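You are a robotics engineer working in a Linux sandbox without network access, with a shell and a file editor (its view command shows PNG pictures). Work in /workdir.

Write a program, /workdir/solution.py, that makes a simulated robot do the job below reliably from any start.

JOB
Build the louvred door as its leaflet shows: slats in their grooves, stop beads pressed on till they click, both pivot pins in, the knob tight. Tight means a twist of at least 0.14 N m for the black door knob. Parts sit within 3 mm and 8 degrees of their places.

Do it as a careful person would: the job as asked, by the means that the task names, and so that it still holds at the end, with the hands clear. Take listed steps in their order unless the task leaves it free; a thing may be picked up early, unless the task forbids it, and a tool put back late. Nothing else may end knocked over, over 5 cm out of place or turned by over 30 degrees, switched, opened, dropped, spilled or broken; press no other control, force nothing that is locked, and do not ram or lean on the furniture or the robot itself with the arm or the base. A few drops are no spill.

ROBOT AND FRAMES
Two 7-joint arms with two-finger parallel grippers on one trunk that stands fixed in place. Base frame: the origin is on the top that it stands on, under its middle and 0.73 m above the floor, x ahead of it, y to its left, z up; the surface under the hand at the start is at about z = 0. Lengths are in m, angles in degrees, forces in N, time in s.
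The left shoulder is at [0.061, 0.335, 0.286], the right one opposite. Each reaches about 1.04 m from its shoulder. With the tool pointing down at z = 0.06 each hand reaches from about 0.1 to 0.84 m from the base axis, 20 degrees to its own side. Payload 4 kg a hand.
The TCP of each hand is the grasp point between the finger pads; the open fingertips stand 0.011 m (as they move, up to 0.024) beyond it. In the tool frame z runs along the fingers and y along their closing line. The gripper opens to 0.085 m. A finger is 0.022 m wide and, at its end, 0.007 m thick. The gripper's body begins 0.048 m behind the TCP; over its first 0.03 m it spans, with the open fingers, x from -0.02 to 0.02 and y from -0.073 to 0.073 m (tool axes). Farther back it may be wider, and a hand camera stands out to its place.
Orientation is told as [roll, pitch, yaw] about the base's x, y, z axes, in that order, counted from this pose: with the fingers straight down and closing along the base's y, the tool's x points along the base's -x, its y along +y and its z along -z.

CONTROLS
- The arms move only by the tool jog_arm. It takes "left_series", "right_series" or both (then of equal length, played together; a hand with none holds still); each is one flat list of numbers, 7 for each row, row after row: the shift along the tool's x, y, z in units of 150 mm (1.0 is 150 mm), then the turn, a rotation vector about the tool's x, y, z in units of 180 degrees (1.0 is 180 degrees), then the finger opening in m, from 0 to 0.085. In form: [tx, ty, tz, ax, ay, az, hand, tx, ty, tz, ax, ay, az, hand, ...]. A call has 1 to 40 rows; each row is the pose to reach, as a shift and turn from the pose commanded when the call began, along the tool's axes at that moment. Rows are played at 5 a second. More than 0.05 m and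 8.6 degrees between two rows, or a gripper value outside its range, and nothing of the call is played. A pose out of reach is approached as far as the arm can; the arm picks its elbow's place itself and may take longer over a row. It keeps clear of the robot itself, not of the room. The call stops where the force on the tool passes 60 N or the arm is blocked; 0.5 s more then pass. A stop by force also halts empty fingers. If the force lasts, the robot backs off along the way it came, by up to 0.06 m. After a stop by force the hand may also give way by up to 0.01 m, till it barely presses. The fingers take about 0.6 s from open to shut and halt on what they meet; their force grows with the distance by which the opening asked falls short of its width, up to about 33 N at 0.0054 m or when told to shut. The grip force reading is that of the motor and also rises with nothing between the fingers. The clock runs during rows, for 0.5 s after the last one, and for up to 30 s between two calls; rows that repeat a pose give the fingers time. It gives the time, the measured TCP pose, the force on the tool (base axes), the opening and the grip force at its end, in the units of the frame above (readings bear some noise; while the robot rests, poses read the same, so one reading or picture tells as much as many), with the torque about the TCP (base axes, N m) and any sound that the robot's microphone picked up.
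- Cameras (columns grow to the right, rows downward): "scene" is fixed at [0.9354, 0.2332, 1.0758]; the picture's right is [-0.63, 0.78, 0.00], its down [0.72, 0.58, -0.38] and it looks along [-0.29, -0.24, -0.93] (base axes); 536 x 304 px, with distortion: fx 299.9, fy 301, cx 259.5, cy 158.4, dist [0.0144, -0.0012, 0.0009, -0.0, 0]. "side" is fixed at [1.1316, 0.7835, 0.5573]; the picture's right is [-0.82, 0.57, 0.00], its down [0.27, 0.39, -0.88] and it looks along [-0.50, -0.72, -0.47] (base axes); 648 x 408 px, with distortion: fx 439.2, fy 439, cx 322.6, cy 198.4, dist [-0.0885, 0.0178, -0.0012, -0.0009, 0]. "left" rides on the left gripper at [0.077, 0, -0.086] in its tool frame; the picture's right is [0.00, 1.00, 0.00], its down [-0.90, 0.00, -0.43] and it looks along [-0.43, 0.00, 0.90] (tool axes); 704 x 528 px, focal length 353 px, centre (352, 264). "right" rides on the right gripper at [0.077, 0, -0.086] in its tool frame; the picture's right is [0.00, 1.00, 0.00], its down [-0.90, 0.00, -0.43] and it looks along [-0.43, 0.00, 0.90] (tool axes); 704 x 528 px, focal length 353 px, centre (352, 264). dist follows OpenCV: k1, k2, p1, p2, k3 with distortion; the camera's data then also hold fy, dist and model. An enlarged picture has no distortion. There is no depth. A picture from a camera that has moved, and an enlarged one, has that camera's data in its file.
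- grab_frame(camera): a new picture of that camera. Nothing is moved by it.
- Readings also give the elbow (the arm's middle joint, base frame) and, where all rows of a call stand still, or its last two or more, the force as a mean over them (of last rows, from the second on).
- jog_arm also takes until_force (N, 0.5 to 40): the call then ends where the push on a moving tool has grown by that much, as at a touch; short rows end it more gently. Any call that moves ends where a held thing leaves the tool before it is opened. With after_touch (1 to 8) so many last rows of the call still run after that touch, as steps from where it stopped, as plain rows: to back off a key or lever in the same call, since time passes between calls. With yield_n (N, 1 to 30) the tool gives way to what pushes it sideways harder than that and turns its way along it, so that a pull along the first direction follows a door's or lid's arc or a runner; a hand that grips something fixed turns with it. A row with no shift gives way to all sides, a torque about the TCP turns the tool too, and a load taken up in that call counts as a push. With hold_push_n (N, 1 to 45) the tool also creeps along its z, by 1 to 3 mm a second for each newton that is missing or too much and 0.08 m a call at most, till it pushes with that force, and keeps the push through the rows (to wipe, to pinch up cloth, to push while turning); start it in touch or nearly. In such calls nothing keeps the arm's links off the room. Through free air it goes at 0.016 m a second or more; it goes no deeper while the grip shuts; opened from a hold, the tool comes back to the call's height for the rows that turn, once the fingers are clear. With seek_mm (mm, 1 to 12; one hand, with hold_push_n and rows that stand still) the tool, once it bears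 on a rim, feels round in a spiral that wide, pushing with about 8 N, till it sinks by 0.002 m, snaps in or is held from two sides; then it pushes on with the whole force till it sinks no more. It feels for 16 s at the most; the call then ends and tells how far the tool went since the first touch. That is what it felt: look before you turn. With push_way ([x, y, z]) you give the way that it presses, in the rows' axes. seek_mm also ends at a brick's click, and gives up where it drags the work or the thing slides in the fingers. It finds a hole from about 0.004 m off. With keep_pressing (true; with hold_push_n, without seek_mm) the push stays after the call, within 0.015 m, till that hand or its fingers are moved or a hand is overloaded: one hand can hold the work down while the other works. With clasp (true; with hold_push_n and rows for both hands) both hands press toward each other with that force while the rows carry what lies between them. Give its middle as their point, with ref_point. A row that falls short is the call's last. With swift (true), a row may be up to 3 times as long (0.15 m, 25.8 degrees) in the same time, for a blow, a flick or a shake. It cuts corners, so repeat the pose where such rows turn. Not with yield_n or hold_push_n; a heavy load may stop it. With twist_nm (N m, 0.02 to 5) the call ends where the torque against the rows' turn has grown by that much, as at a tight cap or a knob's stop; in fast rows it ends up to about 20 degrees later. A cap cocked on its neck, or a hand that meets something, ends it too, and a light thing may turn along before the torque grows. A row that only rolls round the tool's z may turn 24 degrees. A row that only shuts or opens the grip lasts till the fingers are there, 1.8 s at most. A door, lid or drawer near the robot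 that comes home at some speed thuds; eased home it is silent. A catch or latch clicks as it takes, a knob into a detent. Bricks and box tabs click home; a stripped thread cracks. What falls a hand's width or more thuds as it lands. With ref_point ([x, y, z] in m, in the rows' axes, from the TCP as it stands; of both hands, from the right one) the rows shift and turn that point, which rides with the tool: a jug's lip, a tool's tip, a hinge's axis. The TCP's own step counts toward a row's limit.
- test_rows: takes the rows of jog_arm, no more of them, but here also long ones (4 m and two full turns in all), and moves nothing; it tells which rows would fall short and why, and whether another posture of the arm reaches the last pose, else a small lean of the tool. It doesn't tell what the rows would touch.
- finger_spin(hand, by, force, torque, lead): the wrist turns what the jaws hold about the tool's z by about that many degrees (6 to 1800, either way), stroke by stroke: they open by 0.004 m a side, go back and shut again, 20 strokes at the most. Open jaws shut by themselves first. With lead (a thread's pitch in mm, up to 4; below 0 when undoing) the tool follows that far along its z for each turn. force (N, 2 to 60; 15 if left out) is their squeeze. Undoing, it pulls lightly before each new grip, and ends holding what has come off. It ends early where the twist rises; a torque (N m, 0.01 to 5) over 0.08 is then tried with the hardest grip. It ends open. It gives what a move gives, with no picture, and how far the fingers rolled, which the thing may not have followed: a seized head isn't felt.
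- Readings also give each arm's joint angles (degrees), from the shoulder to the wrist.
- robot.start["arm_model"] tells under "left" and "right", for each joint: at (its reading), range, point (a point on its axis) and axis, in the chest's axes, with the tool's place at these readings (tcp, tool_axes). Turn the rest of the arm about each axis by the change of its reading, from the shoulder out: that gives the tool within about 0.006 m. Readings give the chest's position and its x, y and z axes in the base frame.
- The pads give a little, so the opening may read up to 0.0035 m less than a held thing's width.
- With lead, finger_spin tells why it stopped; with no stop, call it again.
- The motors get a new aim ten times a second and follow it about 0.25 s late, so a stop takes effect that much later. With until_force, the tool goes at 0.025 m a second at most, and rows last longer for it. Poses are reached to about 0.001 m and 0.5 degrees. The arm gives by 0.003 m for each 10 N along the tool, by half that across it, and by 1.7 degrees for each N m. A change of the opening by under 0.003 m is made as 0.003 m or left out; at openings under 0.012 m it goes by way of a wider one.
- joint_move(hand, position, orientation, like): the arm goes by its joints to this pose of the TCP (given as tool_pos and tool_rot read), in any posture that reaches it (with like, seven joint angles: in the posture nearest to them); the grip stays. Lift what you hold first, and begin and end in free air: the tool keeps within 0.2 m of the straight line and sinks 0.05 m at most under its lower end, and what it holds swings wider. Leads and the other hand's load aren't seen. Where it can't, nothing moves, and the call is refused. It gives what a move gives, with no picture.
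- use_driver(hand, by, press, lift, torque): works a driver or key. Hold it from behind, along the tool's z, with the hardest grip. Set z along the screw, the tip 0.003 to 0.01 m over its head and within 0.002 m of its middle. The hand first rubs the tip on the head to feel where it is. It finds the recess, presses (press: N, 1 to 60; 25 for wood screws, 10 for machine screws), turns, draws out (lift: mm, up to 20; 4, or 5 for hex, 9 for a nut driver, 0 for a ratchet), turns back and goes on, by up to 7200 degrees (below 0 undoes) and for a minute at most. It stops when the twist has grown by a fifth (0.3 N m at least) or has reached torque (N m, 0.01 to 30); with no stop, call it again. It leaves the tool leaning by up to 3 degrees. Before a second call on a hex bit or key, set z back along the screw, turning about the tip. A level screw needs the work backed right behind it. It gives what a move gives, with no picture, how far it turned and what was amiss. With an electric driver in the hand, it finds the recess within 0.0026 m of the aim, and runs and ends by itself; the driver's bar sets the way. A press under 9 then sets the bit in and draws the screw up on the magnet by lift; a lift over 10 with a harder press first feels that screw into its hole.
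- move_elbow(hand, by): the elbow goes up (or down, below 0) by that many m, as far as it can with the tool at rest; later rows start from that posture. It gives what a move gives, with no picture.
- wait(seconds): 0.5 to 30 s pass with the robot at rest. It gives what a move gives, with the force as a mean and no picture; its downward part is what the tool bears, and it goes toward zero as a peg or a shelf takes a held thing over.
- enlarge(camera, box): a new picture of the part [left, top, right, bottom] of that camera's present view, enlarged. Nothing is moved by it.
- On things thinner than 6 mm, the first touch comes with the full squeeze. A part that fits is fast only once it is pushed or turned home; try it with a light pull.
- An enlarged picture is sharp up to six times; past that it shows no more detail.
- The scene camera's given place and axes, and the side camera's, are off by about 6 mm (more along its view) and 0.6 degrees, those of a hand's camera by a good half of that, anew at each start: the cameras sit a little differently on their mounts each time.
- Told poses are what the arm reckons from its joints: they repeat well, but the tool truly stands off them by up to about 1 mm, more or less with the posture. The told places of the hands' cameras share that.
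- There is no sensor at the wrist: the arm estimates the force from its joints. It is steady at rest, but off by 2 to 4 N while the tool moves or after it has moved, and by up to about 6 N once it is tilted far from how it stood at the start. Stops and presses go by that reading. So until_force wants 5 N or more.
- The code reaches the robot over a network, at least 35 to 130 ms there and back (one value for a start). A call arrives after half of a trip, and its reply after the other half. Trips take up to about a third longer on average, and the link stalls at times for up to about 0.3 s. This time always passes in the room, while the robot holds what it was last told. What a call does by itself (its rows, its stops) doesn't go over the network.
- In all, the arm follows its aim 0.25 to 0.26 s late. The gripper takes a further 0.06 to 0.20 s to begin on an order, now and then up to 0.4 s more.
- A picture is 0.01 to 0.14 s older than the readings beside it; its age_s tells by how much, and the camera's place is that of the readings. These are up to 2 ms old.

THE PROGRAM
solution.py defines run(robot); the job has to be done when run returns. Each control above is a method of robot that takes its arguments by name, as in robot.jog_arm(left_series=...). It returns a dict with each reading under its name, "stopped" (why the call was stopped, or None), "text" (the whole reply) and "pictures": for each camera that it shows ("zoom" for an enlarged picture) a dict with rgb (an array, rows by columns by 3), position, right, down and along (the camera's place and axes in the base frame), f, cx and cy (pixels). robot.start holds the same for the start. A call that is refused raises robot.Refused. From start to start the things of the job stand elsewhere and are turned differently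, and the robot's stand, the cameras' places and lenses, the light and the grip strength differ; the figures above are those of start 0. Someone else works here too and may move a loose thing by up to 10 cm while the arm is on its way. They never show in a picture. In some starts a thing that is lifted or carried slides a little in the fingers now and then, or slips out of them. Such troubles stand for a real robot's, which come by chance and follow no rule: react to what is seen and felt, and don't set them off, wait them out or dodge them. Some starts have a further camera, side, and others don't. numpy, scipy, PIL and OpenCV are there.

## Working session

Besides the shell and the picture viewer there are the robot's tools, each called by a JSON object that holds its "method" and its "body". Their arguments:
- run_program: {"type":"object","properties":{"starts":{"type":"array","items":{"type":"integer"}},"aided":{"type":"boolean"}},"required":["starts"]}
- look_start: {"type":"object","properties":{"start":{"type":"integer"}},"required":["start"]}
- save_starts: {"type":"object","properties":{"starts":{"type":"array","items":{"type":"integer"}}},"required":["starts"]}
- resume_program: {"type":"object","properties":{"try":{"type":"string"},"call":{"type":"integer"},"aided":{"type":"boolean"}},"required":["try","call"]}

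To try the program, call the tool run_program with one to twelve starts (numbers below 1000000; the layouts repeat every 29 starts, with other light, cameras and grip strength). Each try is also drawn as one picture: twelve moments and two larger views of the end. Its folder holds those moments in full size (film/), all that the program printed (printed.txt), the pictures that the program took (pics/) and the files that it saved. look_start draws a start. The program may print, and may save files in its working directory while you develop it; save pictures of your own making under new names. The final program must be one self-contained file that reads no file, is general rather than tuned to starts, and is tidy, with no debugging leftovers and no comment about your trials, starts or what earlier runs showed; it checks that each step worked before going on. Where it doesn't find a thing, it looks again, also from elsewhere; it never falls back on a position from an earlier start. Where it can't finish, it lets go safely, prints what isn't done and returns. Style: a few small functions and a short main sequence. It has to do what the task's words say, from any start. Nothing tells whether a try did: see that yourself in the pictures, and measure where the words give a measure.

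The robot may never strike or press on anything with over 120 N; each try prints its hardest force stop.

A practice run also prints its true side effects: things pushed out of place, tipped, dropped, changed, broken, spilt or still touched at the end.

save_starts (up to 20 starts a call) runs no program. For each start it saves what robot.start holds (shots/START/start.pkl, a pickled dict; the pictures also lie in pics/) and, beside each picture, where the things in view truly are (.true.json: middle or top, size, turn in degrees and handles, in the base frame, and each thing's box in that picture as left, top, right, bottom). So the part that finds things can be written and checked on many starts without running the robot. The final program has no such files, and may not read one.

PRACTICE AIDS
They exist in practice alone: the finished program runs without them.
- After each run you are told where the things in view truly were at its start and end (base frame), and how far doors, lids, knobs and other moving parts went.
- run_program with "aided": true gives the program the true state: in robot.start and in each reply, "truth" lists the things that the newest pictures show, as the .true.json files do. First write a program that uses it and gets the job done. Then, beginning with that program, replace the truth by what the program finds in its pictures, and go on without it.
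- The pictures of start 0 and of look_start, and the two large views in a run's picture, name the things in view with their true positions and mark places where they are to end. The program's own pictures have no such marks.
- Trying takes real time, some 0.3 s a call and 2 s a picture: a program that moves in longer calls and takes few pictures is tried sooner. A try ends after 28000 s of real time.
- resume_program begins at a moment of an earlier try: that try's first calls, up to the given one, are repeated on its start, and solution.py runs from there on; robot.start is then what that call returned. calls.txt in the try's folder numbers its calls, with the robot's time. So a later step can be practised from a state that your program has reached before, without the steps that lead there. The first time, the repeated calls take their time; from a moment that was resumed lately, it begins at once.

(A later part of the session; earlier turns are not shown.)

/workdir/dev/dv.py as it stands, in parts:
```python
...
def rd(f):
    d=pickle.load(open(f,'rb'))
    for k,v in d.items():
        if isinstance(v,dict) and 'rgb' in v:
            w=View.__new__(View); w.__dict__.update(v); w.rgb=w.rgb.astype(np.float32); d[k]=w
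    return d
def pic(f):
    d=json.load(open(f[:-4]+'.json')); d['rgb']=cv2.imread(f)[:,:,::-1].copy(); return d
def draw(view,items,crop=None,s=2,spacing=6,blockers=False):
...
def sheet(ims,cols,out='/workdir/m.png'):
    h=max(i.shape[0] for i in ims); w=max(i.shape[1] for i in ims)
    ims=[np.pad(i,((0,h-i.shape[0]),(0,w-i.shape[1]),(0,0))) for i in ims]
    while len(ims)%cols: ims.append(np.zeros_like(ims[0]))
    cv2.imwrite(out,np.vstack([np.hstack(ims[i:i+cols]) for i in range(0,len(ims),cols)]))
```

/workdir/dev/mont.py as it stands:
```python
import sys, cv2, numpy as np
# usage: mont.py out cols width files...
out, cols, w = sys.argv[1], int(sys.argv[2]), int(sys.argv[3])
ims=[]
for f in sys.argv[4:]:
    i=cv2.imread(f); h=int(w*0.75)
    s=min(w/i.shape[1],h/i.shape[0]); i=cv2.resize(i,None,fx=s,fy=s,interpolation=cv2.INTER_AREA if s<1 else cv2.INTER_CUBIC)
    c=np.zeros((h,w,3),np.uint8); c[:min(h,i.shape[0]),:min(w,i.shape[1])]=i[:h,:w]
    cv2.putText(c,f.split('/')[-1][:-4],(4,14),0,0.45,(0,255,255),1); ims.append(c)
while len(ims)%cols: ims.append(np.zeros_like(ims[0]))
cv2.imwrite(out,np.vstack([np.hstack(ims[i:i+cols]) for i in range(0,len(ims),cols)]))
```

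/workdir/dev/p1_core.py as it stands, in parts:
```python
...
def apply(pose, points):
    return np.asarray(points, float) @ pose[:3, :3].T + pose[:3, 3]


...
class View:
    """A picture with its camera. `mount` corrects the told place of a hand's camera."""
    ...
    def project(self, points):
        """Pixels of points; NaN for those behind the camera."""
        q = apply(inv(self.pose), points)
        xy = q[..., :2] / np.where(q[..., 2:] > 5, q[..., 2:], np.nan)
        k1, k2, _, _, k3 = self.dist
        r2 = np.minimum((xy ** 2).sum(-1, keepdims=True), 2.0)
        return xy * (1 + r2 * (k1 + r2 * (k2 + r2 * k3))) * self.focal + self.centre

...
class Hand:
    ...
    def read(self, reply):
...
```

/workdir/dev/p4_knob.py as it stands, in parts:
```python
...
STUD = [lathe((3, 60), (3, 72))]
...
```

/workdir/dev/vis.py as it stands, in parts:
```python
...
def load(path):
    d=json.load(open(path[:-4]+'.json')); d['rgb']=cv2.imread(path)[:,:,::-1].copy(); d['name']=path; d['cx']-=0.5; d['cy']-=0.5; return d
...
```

{"method": "resume_program", "body": {"try": "008_start0", "call": 321}}

```text
start 0: the program ran to its end; ended at 509 s after 37 calls; force stops 0; side effects: none; picture: runs/009_start0/film.png
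truly, at the start (base frame, m): white louvre slat middle [0.555, -0.196, 0.028], turned 180.0 degrees; white louvre slat middle [0.555, -0.226, 0.028], turned 180.0 degrees; white louvre slat middle [0.555, -0.256, 0.028], turned 180.0 degrees; white louvre slat middle [0.555, -0.286, 0.028], turned 180.0 degrees; white louvre slat middle [0.555, -0.316, 0.028], turned 180.0 degrees; white louvre slat middle [0.555, -0.346, 0.028], turned 180.0 degrees; white louvre slat middle [0.555, 0.316, 0.028], turned 180.0 degrees; white louvre slat middle [0.555, 0.346, 0.028], turned 180.0 degrees; white louvre slat middle [0.555, 0.376, 0.028], turned 180.0 degrees; white louvre slat middle [0.555, 0.406, 0.028], turned 180.0 degrees; white louvre slat middle [0.555, 0.436, 0.028], turned 180.0 degrees; white louvre slat middle [0.555, 0.466, 0.028], turned 180.0 degrees; pivot pin middle [0.691, -0.274, 0.029], turned 0.0 degrees; pivot pin middle [0.691, 0.394, 0.029], turned 180.0 degrees; green stop bead middle [0.765, -0.26, 0.025], turned 90.0 degrees; green stop bead middle [0.765, -0.065, 0.025], turned 90.0 degrees
truly, at the end (base frame, m): white louvre slat middle [0.586, -0.097, 0.043], turned 90.0 degrees; white louvre slat middle [0.586, -0.073, 0.043], turned 90.0 degrees; white louvre slat middle [0.585, -0.049, 0.043], turned 90.0 degrees; white louvre slat middle [0.585, -0.025, 0.043], turned 90.0 degrees; white louvre slat middle [0.585, -0.001, 0.043], turned 90.0 degrees; white louvre slat middle [0.585, 0.023, 0.043], turned 90.0 degrees; white louvre slat middle [0.585, 0.095, 0.043], turned 90.0 degrees; white louvre slat middle [0.585, 0.119, 0.043], turned 90.0 degrees; white louvre slat middle [0.585, 0.143, 0.043], turned 90.0 degrees;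 white louvre slat middle [0.585, 0.167, 0.043], turned 90.0 degrees; white louvre slat middle [0.584, 0.191, 0.043], turned 90.0 degrees; white louvre slat middle [0.585, 0.215, 0.043], turned 90.0 degrees; pivot pin middle [0.675, -0.148, 0.043], turned -11.0 degrees; pivot pin middle [0.675, 0.267, 0.043], turned -166.0 degrees; green stop bead middle [0.668, -0.037, 0.066], turned 90.0 degrees; green stop bead middle [0.502, -0.039, 0.074], turned 90.0 degrees
6.0 1.23
knob [275.03 -26.94  28.44 179.98   0.     0.01] 0.98
knob [272.31 -24.6   31.98 179.98   0.     0.01] 0.96
grip 16.3 [  3.2    0.48  -5.52   0.3  -28.     0.01]
held [-0.19 -0.28 -0.31  0.49  0.13  0.  ] 1.0
   ! left 447.0 None ['left hand out of reach, approached as far as the arm can: row 2 (row 2: joint 4 at its end (1 is at the shoulder); short by 0.011 m and 0.0 degrees)'] [ 0.5 -1.1  2.2]
taken 32.0 [-1.  -0.7  0.3]
held [   0.85    0.47   15.33 -127.08 -126.93   -0.06]
held [-0.6  -1.48 -4.32 -0.5   0.4  -0.  ] 0.91 [ -0.15  -0.69   8.15   0.25   0.86 -89.67]
   ! right 467.9 stopped in row 6 (right hand): the force on the tool changed by as much as was asked; the commanded pose now lies on the row's line, as far along as the tool got ["stopped in row 6 (right hand): the force on the tool changed by as much as was asked; the commanded pose now lies on the row's line, as far along as the tool got"] [ 0.  -0.1  2.1]
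down [ 0.3   0.03 -3.7   0.   -0.13 -0.26] [ 0.  -0.1  2.1]
stood [ 0.4  -0.15 -1.06 -0.    0.01 -0.  ] 0.97
grip 31.7 [   0.74   -0.54   12.36 -179.9    -0.41    0.18]
held [-0.83 -0.42 -0.26  0.64  0.86  0.  ] 0.89
stud [-0.92  1.92 -0.05  0.   -0.   -0.  ] 0.5
   ! right 479.9 stopped in row 6 (right hand): the force on the tool changed by as much as was asked; the commanded pose now lies on the row's line, as far along as the tool got ["stopped in row 6 (right hand): the force on the tool changed by as much as was asked; the commanded pose now lies on the row's line, as far along as the tool got"] [ 0.2 -1.9  1. ]
on [-0.28 -0.56 10.95 -0.2   0.08 -0.26] [ 0.2 -1.9  1. ]
time: 501.6
left_tool_pos: [0.5449, 0.4784, 0.2435]
left_tool_rot: [0.1, -0.3, -179.9]
left_force: [1.1, 1.6, 1.3]
left_mean force: [1.08, 1.57, 1.26]
left_torque: [-0.25, 0.13, 0.09]
left_width: 0.0851
left_finger_force: 0.1
left_joint angles: [-44.1, 38.7, -50.0, 77.0, 29.2, 77.9, -5.8]
left_elbow: [0.2411, 0.5161, 0.6171]
right_tool_pos: [0.5853, 0.0559, 0.1016]
right_tool_rot: [-0.2, -0.4, -140.0]
right_force: [0.2, 0.6, 0.4]
right_mean force: [0.14, 0.63, 0.35]
right_torque: [-0.14, 0.09, 0.18]
right_width: 0.0
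right_finger_force: 25.6
right_joint angles: [35.6, 57.7, -1.2, 50.7, 0.9, 71.9, 3.5]
right_elbow: [0.3519, -0.1271, 0.511]
chest position: [-0.0, 0.0, 0.2859]
chest axes: [[1.0, 0.0, 0.0], [0.0, 1.0, 0.0], [0.0, 0.0, 1.0]]
fingers rolled: 140.0
strokes: 2
stopped: the grip shut on nothing
spun [-0.92  0.4   8.13  0.18  0.38 39.74] [0.2 0.6 0.4]
```

```bash
cd /workdir; ls runs/009_start0 runs/009_start0/pics; cat runs/009_start0/printed.txt | head -20; tail -40 runs/009_start0/calls.txt; python dev/mont.py m.png 4 480 runs/009_start0/pics/*.png
```

```text
runs/009_start0:
calls.txt
film
film.png
knob_held.pkl
knob_held2.pkl
knob_near.pkl
knob_offer.pkl
knob_ready.pkl
knob_stood.pkl
pics
printed.txt
solution.py
state.pkl
survey.pkl

runs/009_start0/pics:
368_left.json
368_left.png
370_left.json
370_left.png
374_left.json
374_left.png
380_right.json
380_right.png
381_left.json
381_left.png
388_right.json
388_right.png
392_right.json
392_right.png
397_right.json
397_right.png
400_right.json
400_right.png
402_right.json
402_right.png
405_right.json
405_right.png
spot 268.0 -16.0 1.23
knob [275.03 -26.94  28.44 179.98   0.     0.01] 0.98
knob [272.31 -24.6   31.98 179.98   0.     0.01] 0.96
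grip 16.3 [  3.2    0.48  -5.52   0.3  -28.     0.01]
held [-0.19 -0.28 -0.31  0.49  0.13  0.  ] 1.0
   ! left 447.0 None ['left hand out of reach, approached as far as the arm can: row 2 (row 2: joint 4 at its end (1 is at the shoulder); short by 0.011 m and 0.0 degrees)'] [ 0.5 -1.1  2.2]
taken 32.0 [-1.  -0.7  0.3]
held [   0.85    0.47   15.33 -127.08 -126.93   -0.06]
held [-0.6  -1.48 -4.32 -0.5   0.4  -0.  ] 0.91 [ -0.15  -0.69   8.15   0.25   0.86 -89.67]
   ! right 467.9 stopped in row 6 (right hand): the force on the tool changed by as much as was asked; the commanded pose now lies on the row's line, as far along as the tool got ["stopped in row 6 (right hand): the force on the tool changed by as much as was asked; the commanded pose now lies on the row's line, as far along as the tool got"] [ 0.  -0.1  2.1]
down [ 0.3   0.03 -3.7   0.   -0.13 -0.26] [ 0.  -0.1  2.1]
stood [ 0.4  -0.15 -1.06 -0.    0.01 -0.  ] 0.97
grip 31.7 [   0.74   -0.54   12.36 -179.9    -0.41    0.18]
held [-0.83 -0.42 -0.26  0.64  0.86  0.  ] 0.89
stud [-0.92  1.92 -0.05  0.   -0.   -0.  ] 0.5
   ! right 479.9 stopped in row 6 (right hand): the force on the tool changed by as much as was asked; the commanded pose now lies on the row's line, as far along as the tool got ["stopped in row 6 (right hand): the force on the tool changed by as much as was asked; the commanded pose now lies on the row's line, as far along as the tool got"] [ 0.2 -1.9  1. ]
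on [-0.28 -0.56 10.95 -0.2   0.08 -0.26] [ 0.2 -1.9  1. ]
time: 501.6
left_tool_pos: [0.5449, 0.4784, 0.2435]
left_tool_rot: [0.1, -0.3, -179.9]
319 423.5 s jog_arm
320 423.6 s grab_frame
321 427.8 s jog_arm
322 430.5 s jog_arm
323 430.6 s grab_frame
324 433.6 s jog_arm
325 433.7 s grab_frame
326 435.7 s jog_arm
327 436.9 s jog_arm
328 439.0 s jog_arm
329 439.1 s grab_frame
330 443.9 s jog_arm
331 447.0 s jog_arm
332 450.6 s jog_arm
333 451.8 s jog_arm
334 451.9 s grab_frame
335 452.0 s grab_frame
336 453.6 s jog_arm
337 454.8 s jog_arm
338 456.3 s jog_arm
339 457.5 s jog_arm
340 461.3 s jog_arm
341 466.1 s jog_arm
342 466.2 s grab_frame
343 467.9 s jog_arm
344 469.5 s jog_arm
345 470.5 s jog_arm
346 470.6 s grab_frame
347 472.2 s jog_arm
348 473.9 s jog_arm
349 476.8 s jog_arm
350 476.9 s grab_frame
351 478.1 s jog_arm
352 479.9 s jog_arm
353 479.9 s grab_frame
354 501.6 s finger_spin
355 501.6 s grab_frame
356 504.4 s jog_arm
357 504.4 s grab_frame
358 508.6 s jog_arm
```

View /workdir/m.png

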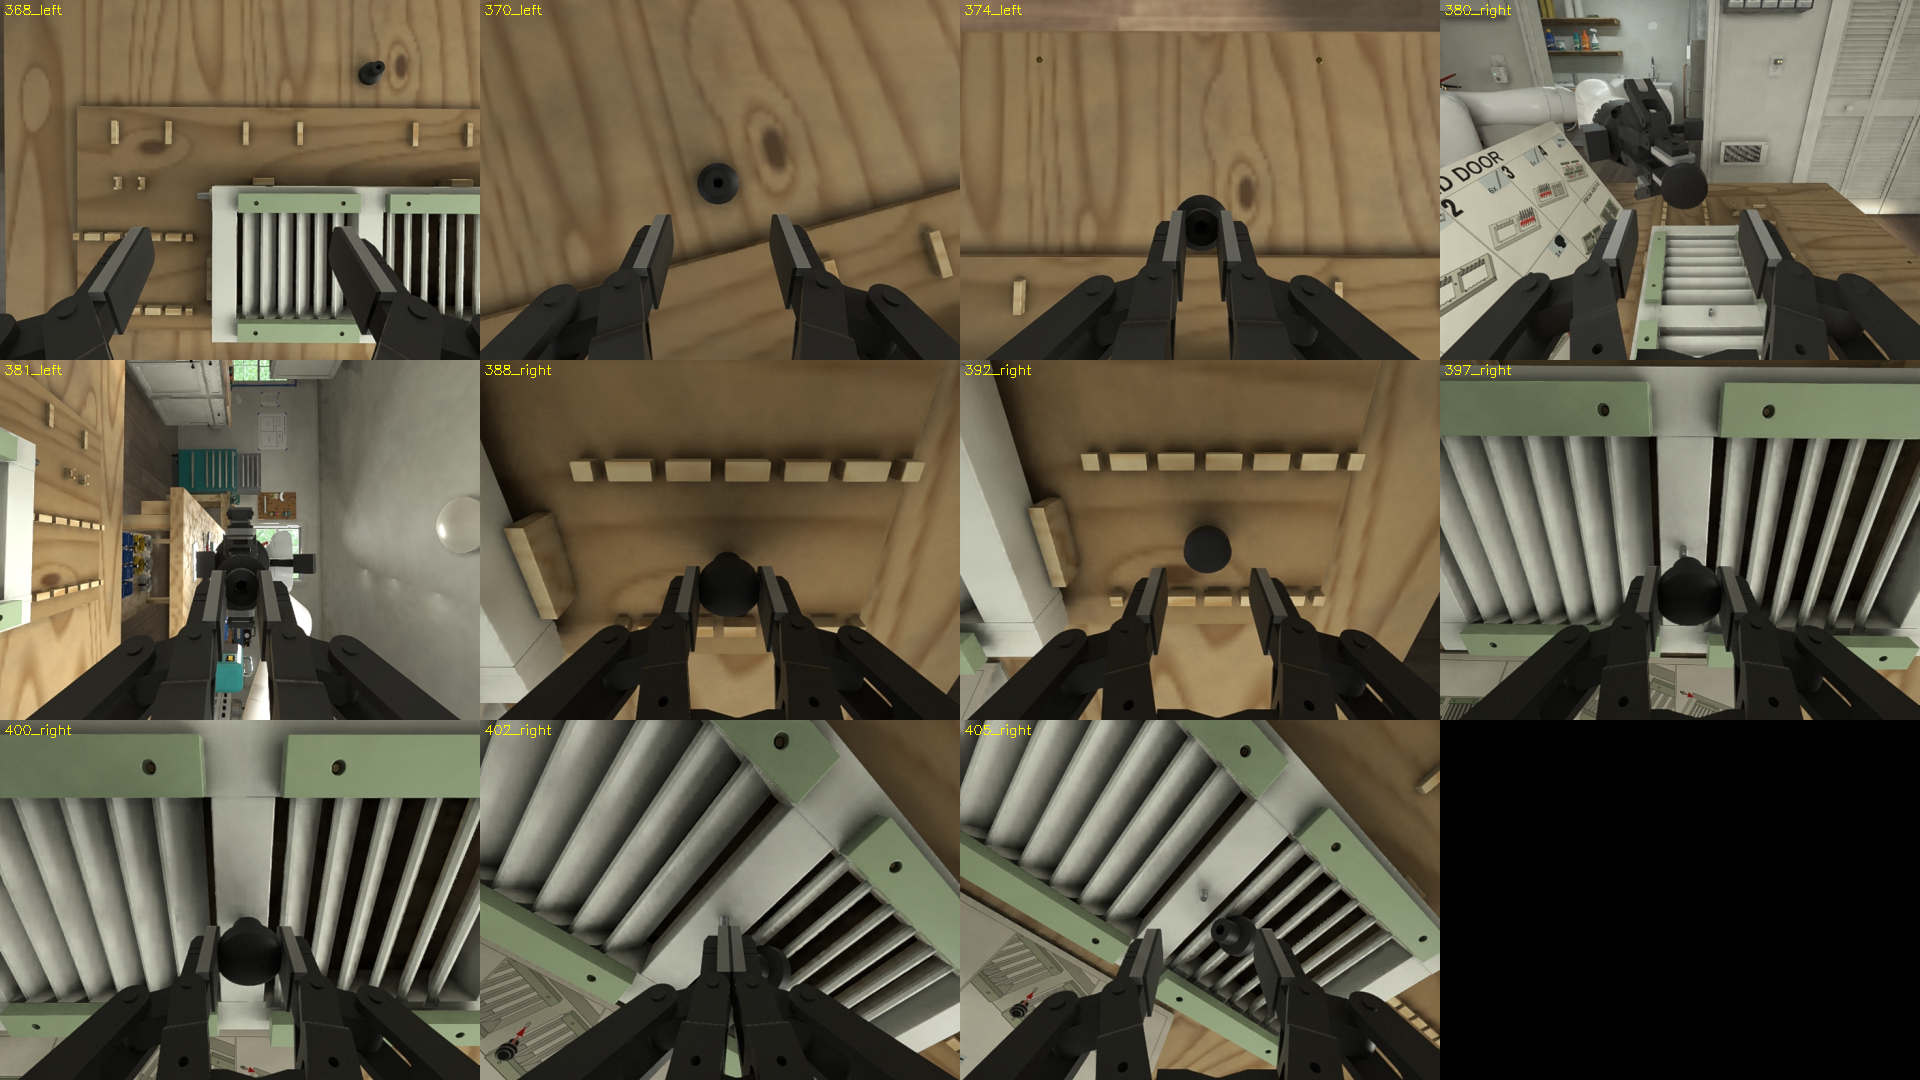

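```bash
cd /workdir
cat > dev/t4.py <<'E'
exec(open('/workdir/dev/dv.py').read())
st=pickle.load(open('/workdir/runs/009_start0/state.pkl','rb'))
mount,door=st[1][0],st[1][1]
ims=[]
import glob
fs=[('runs/009_start0/pics/405_right.png',1),('runs/008_start0/pics/262_right.png',1),('runs/008_start0/pics/211_left.png',0),('runs/008_start0/pics/226_left.png',0)]
for f,h in fs:
    v=View(pic(f),st[h][0]); d=st[h][1]
    p=v.project(apply(d,[0,0,66.]))
    p=np.clip(p,40,v.size-40)
    ims.append(draw(v,[(STUD,d)],crop=(p[0]-40,p[1]-40,p[0]+40,p[1]+40),s=5,spacing=4))
v=View(pic('runs/008_start0/pics/207_left.png'),st[0][0])
ims.append(draw(v,[],crop=(624,25,704,105),s=5)); ims.append(draw(v,[],crop=(545,315,625,395),s=5))
v=View(pic('runs/008_start0/pics/258_right.png'),st[1][0])
ims.append(draw(v,[],crop=(0,15,80,95),s=5)); ims.append(draw(v,[],crop=(80,325,160,405),s=5))
sheet(ims,4)
E
python dev/t4.py; python dev/mont.py m2.png 4 480 runs/005_start0/pics/*zoom.png
```

```text
(no output)
```

View /workdir/m.png

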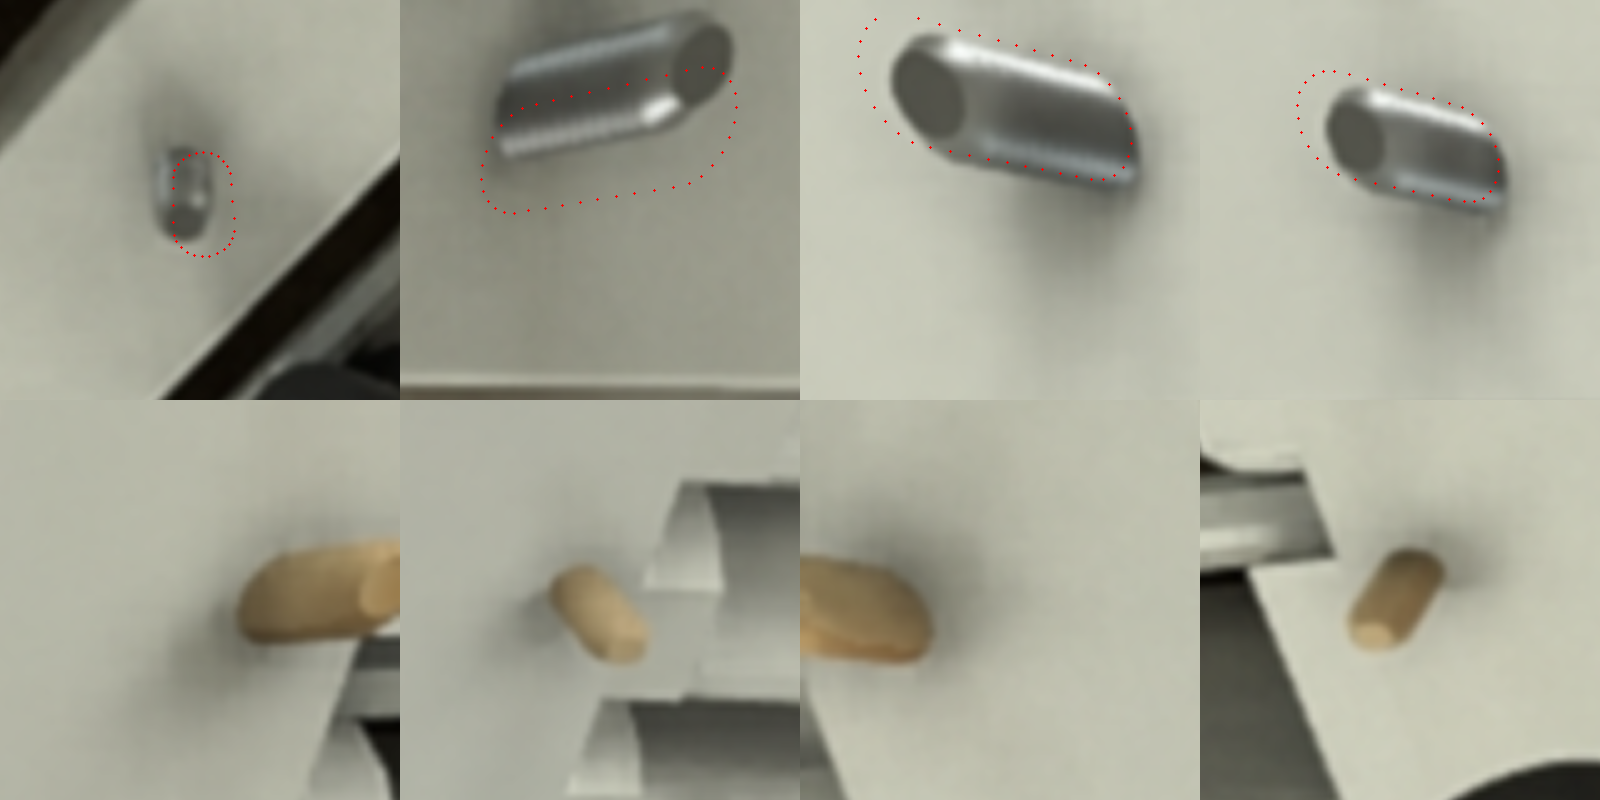

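View /workdir/m2.png

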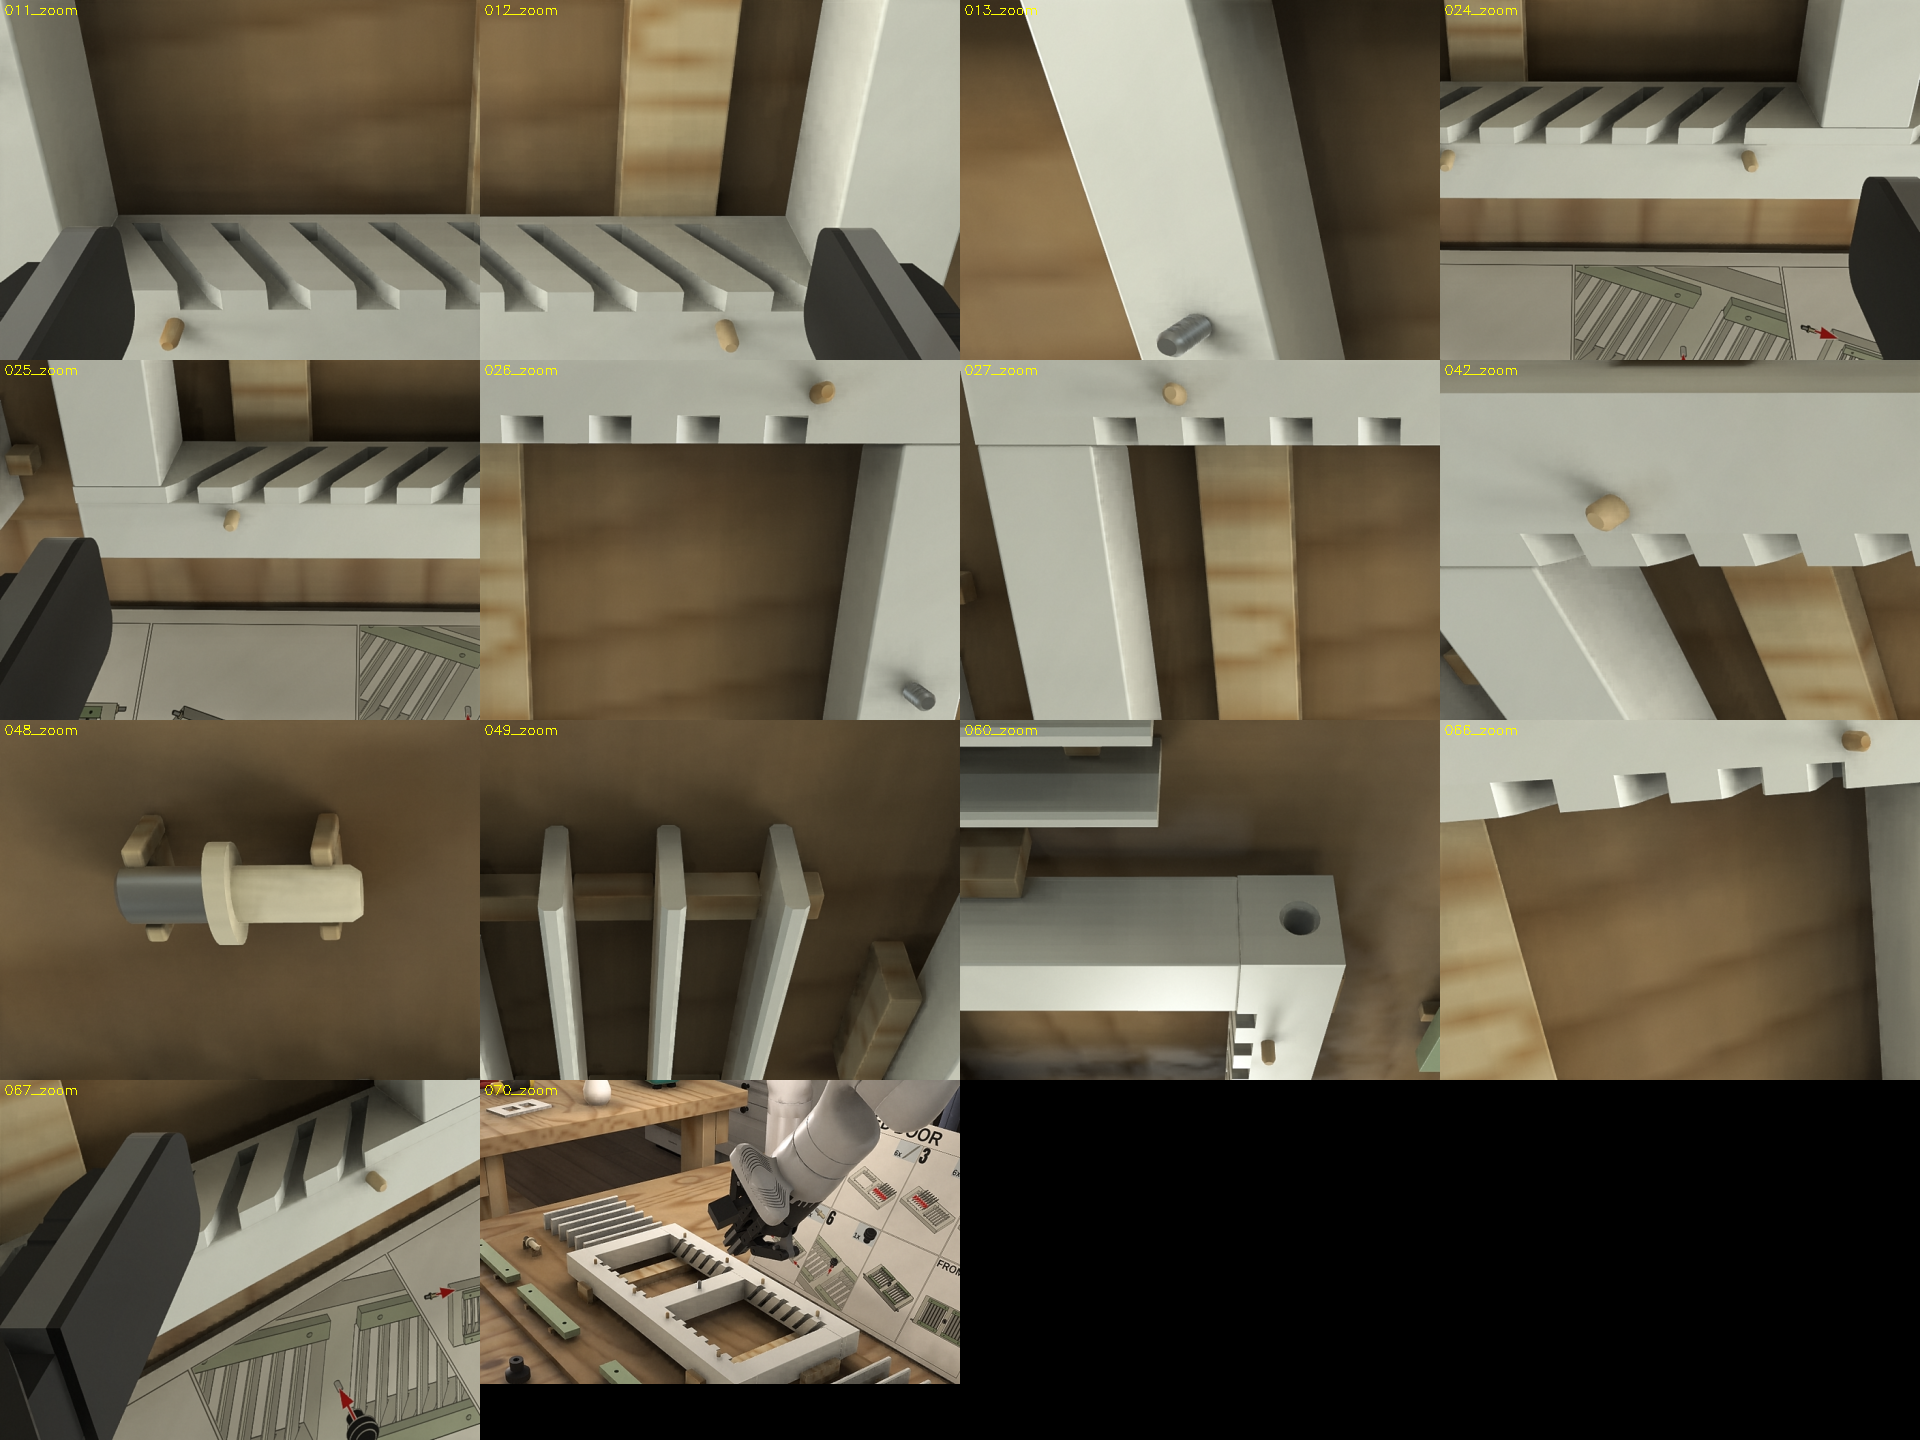

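```bash
cd /workdir; grep -h -o '"middle": \[[^]]*\]' shots/*/pics/000_scene.true.json | awk -F, '{print $3}' | sort | uniq -c; head -c 600 shots/0/pics/000_scene.true.json; echo; cat > dev/t5.py <<'E'
exec(open('/workdir/dev/dv.py').read())
ims=[]
for n in ('left0','left3','right5'):
    for w in ('ready','in','out'):
        d=rd(f'/workdir/runs/007_start0/{w}_{n}.pkl')
        ims.append(draw(d['view'],[],s=0.9))
sheet(ims,3)
E
python dev/t5.py; grep -E "held|grip|door" runs/007_start0/printed.txt | head -70
```

```text
{"time_s": 0.0, "things": [{"name": "white louvre slat", "centre": [0.555, -0.196, 0.028], "size": [0.032, 0.154, 0.006], "yaw": 180.0, "tilt": 90, "foot_top_z": [0.012, 0.044], "box": [222, 112, 249, 143]}, {"name": "white louvre slat", "centre": [0.555, -0.226, 0.028], "size": [0.032, 0.154, 0.006], "yaw": 180.0, "tilt": 90, "foot_top_z": [0.012, 0.044], "box": [216, 108, 243, 139]}, {"name": "white louvre slat", "centre": [0.555, -0.256, 0.028], "size": [0.032, 0.154, 0.006], "yaw": 180.0, "tilt": 90, "foot_top_z": [0.012, 0.044], "box": [210, 104, 238, 134]}, {"name": "white louvre slat", 
right mount [-4.3  -1.65  2.6  -0.24 -0.14 -0.15] door [585.74  58.73  -1.83   0.1    0.02   0.04] bias [-0.18 -0.45  0.39]
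left mount [-0.56 -2.81  6.18 -0.22 -0.12 -0.03] door [585.84  59.39  -0.91  -0.02   0.11   0.21] bias [ 0.43  0.68 -0.18]
grip 6.1 [-0.61  0.06 -0.45 -0.11  0.1  -0.05]
door [-0.61 -0.23 -0.69 -0.01 -0.02 -0.08] 0.97
held [ 1.83 -0.08  0.88  0.   -0.47  0.31] 0.98
held [-0.01  0.02  1.24 -0.    0.11  0.31] 1.0
held [ 1.75  0.11  1.45 -0.   -0.71  0.28] 0.97
grip 6.1 [ 0.27  0.51  0.81  0.29  0.09 -0.11]
door [ 0.42  0.33  0.85 -0.04  0.    0.1 ] 0.85
held [ 2.95 -0.6   2.02  0.02 -0.17  0.33] 0.98
held [ 0.35 -0.54  1.83  0.02  0.65  0.36] 1.0
held [ 3.46 -0.52  2.19  0.01 -0.41  0.09] 0.95
grip 6.1 [ 0.31  0.53 -0.52  0.06 -0.12 -0.08]
door [ 0.1   0.08 -0.36  0.02 -0.    0.01] 0.95
held [ 3.38 -0.53  2.71  0.01  0.1   0.34] 0.99
held [ 0.35 -0.53  2.01  0.02  0.7   0.36] 0.99
held [ 2.13 -0.43  2.38  0.01 -0.54  0.24] 0.95
grip 6.1 [-0.43  0.17  0.89  0.14  0.18  0.34]
door [-0.47 -0.02  0.06  0.    0.    0.1 ] 0.84
held [ 2.42 -0.52  2.16  0.01 -0.3  -0.1 ] 0.99
held [-0.02 -0.34  2.    0.01  1.09 -0.09] 0.99
held [ 2.12 -0.26  2.    0.01 -0.54 -0.19] 0.97
grip 6.1 [-0.06  0.29 -0.34  0.2  -0.21 -0.17]
door [ 0.3   0.05  0.14 -0.01 -0.    0.02] 0.78
held [ 1.93 -0.32  1.54  0.01 -0.3   0.37] 0.99
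held [ 0.18 -0.25  1.5   0.01  0.49  0.39] 0.99
held [ 1.31 -0.21  2.    0.   -0.4   0.32] 0.96
grip 6.1 [ 0.36  0.87  0.6  -0.16  0.19  0.27]
door [-0.06 -0.35 -0.55  0.    0.01 -0.04] 0.7
held [  1.18  -0.54  14.09   0.01 -10.63   0.34] 0.72
held [ 0.31  0.71  6.93 -0.02  2.42 -0.08] 0.92
held [ 2.89 -0.89  2.39  0.02 -0.52 -0.03] 0.98
grip 6.1 [-0.25  0.1  -0.47 -0.08  0.03 -0.12]
door [-0.07 -1.38 -0.03 -0.01 -0.01 -0.  ] 0.99
held [ 9.94  0.08  6.9   0.17 -0.06  0.16] 0.97
held [-5.7   0.36  7.74 -0.    0.34  0.14] 0.86
held [ 1.35 -0.2   0.04 -0.07  2.03 -0.18] 0.97
grip 6.1 [-0.42  0.7  -0.38 -0.2   0.12  0.22]
door [-0.35 -0.43 -0.01 -0.   -0.01 -0.04] 0.83
held [ 5.22 -0.54  5.36  0.09 -0.92 -0.05] 0.96
held [ 5.02 -0.5   8.26 -0.09 22.27 -0.27] 0.7
held [ 2.3  -0.73  1.84  0.07  1.38 -0.15] 0.92
grip 6.1 [-0.2   0.55  0.19 -0.33 -0.09 -0.05]
door [-0.07  0.48  0.3  -0.03 -0.01  0.02] 0.95
held [ 4.13 -0.43  3.31  0.12  0.43  0.11] 0.84
held [-2.2  -0.33  4.72  0.1   0.25  0.16] 0.95
held [ 0.2  -0.96 -1.36 -0.16  2.77 -0.05] 0.85
grip 6.1 [ 0.11  0.2  -0.23 -0.05 -0.3  -0.24]
door [ 0.38 -0.37 -0.08 -0.05 -0.01 -0.04] 0.83
held [-0.12 -0.22 -0.99 -0.17  0.83  0.17] 0.98
held [ 3.71 -0.35 -2.6  -0.16  1.83  0.15] 0.97
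held [ 2.54 -0.13  1.26 -0.01  0.94  0.24] 0.88
grip 6.1 [-0.31  0.39  0.78  0.07 -0.12 -0.11]
door [ 0.18 -0.04 -0.27 -0.03 -0.    0.02] 0.72
held [-1.04 -0.07  2.2   0.38 -3.42  0.52] 0.8
held [-1.89  0.04  7.01  0.3   2.97  0.19] 0.97
held [ 0.29 -0.53 -0.08  0.05 -0.18  0.16] 0.89
grip 6.1 [ 0.55 -0.34 -0.13  0.13  0.29  0.3 ]
door [ 0.46 -0.72 -0.21  0.03  0.   -0.03] 0.61
held [ 0.28  0.33  0.99  0.07 -0.24 -0.14] 0.82
held [-0.71  0.33  3.85  0.    2.38 -0.27] 0.99
held [-1.41  0.17  1.23  0.14 -2.87 -0.08] 0.92
```

View /workdir/m.png

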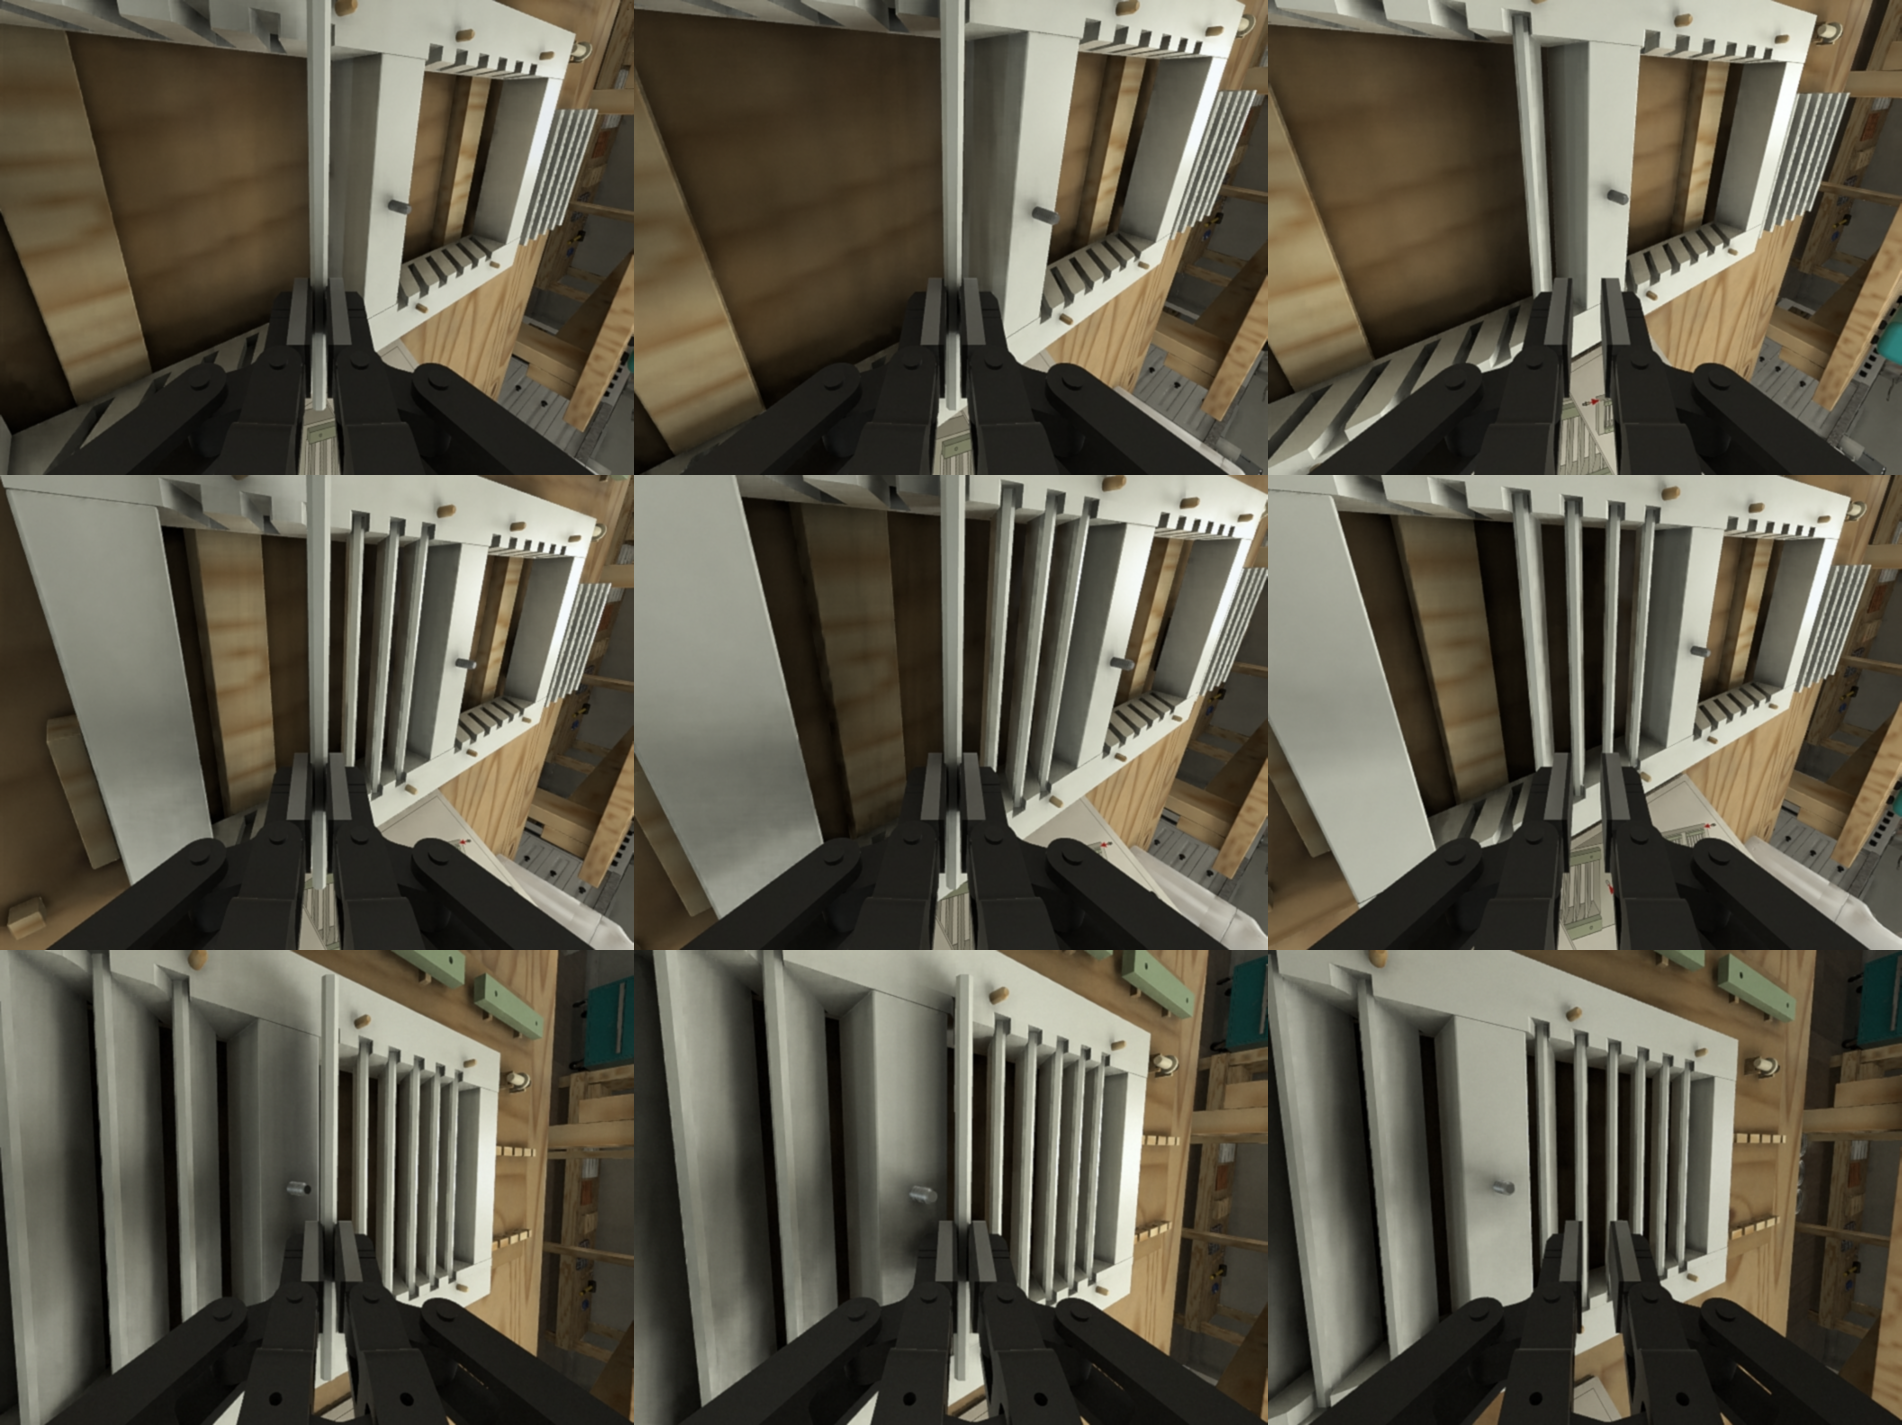

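```bash
cd /workdir; grep -h -o '"centre": \[[^]]*\]' shots/*/pics/000_scene.true.json | awk -F, '{print $3}' | sort | uniq -c
```

```text
     58  0.025]
    348  0.028]
     58  0.029]
```

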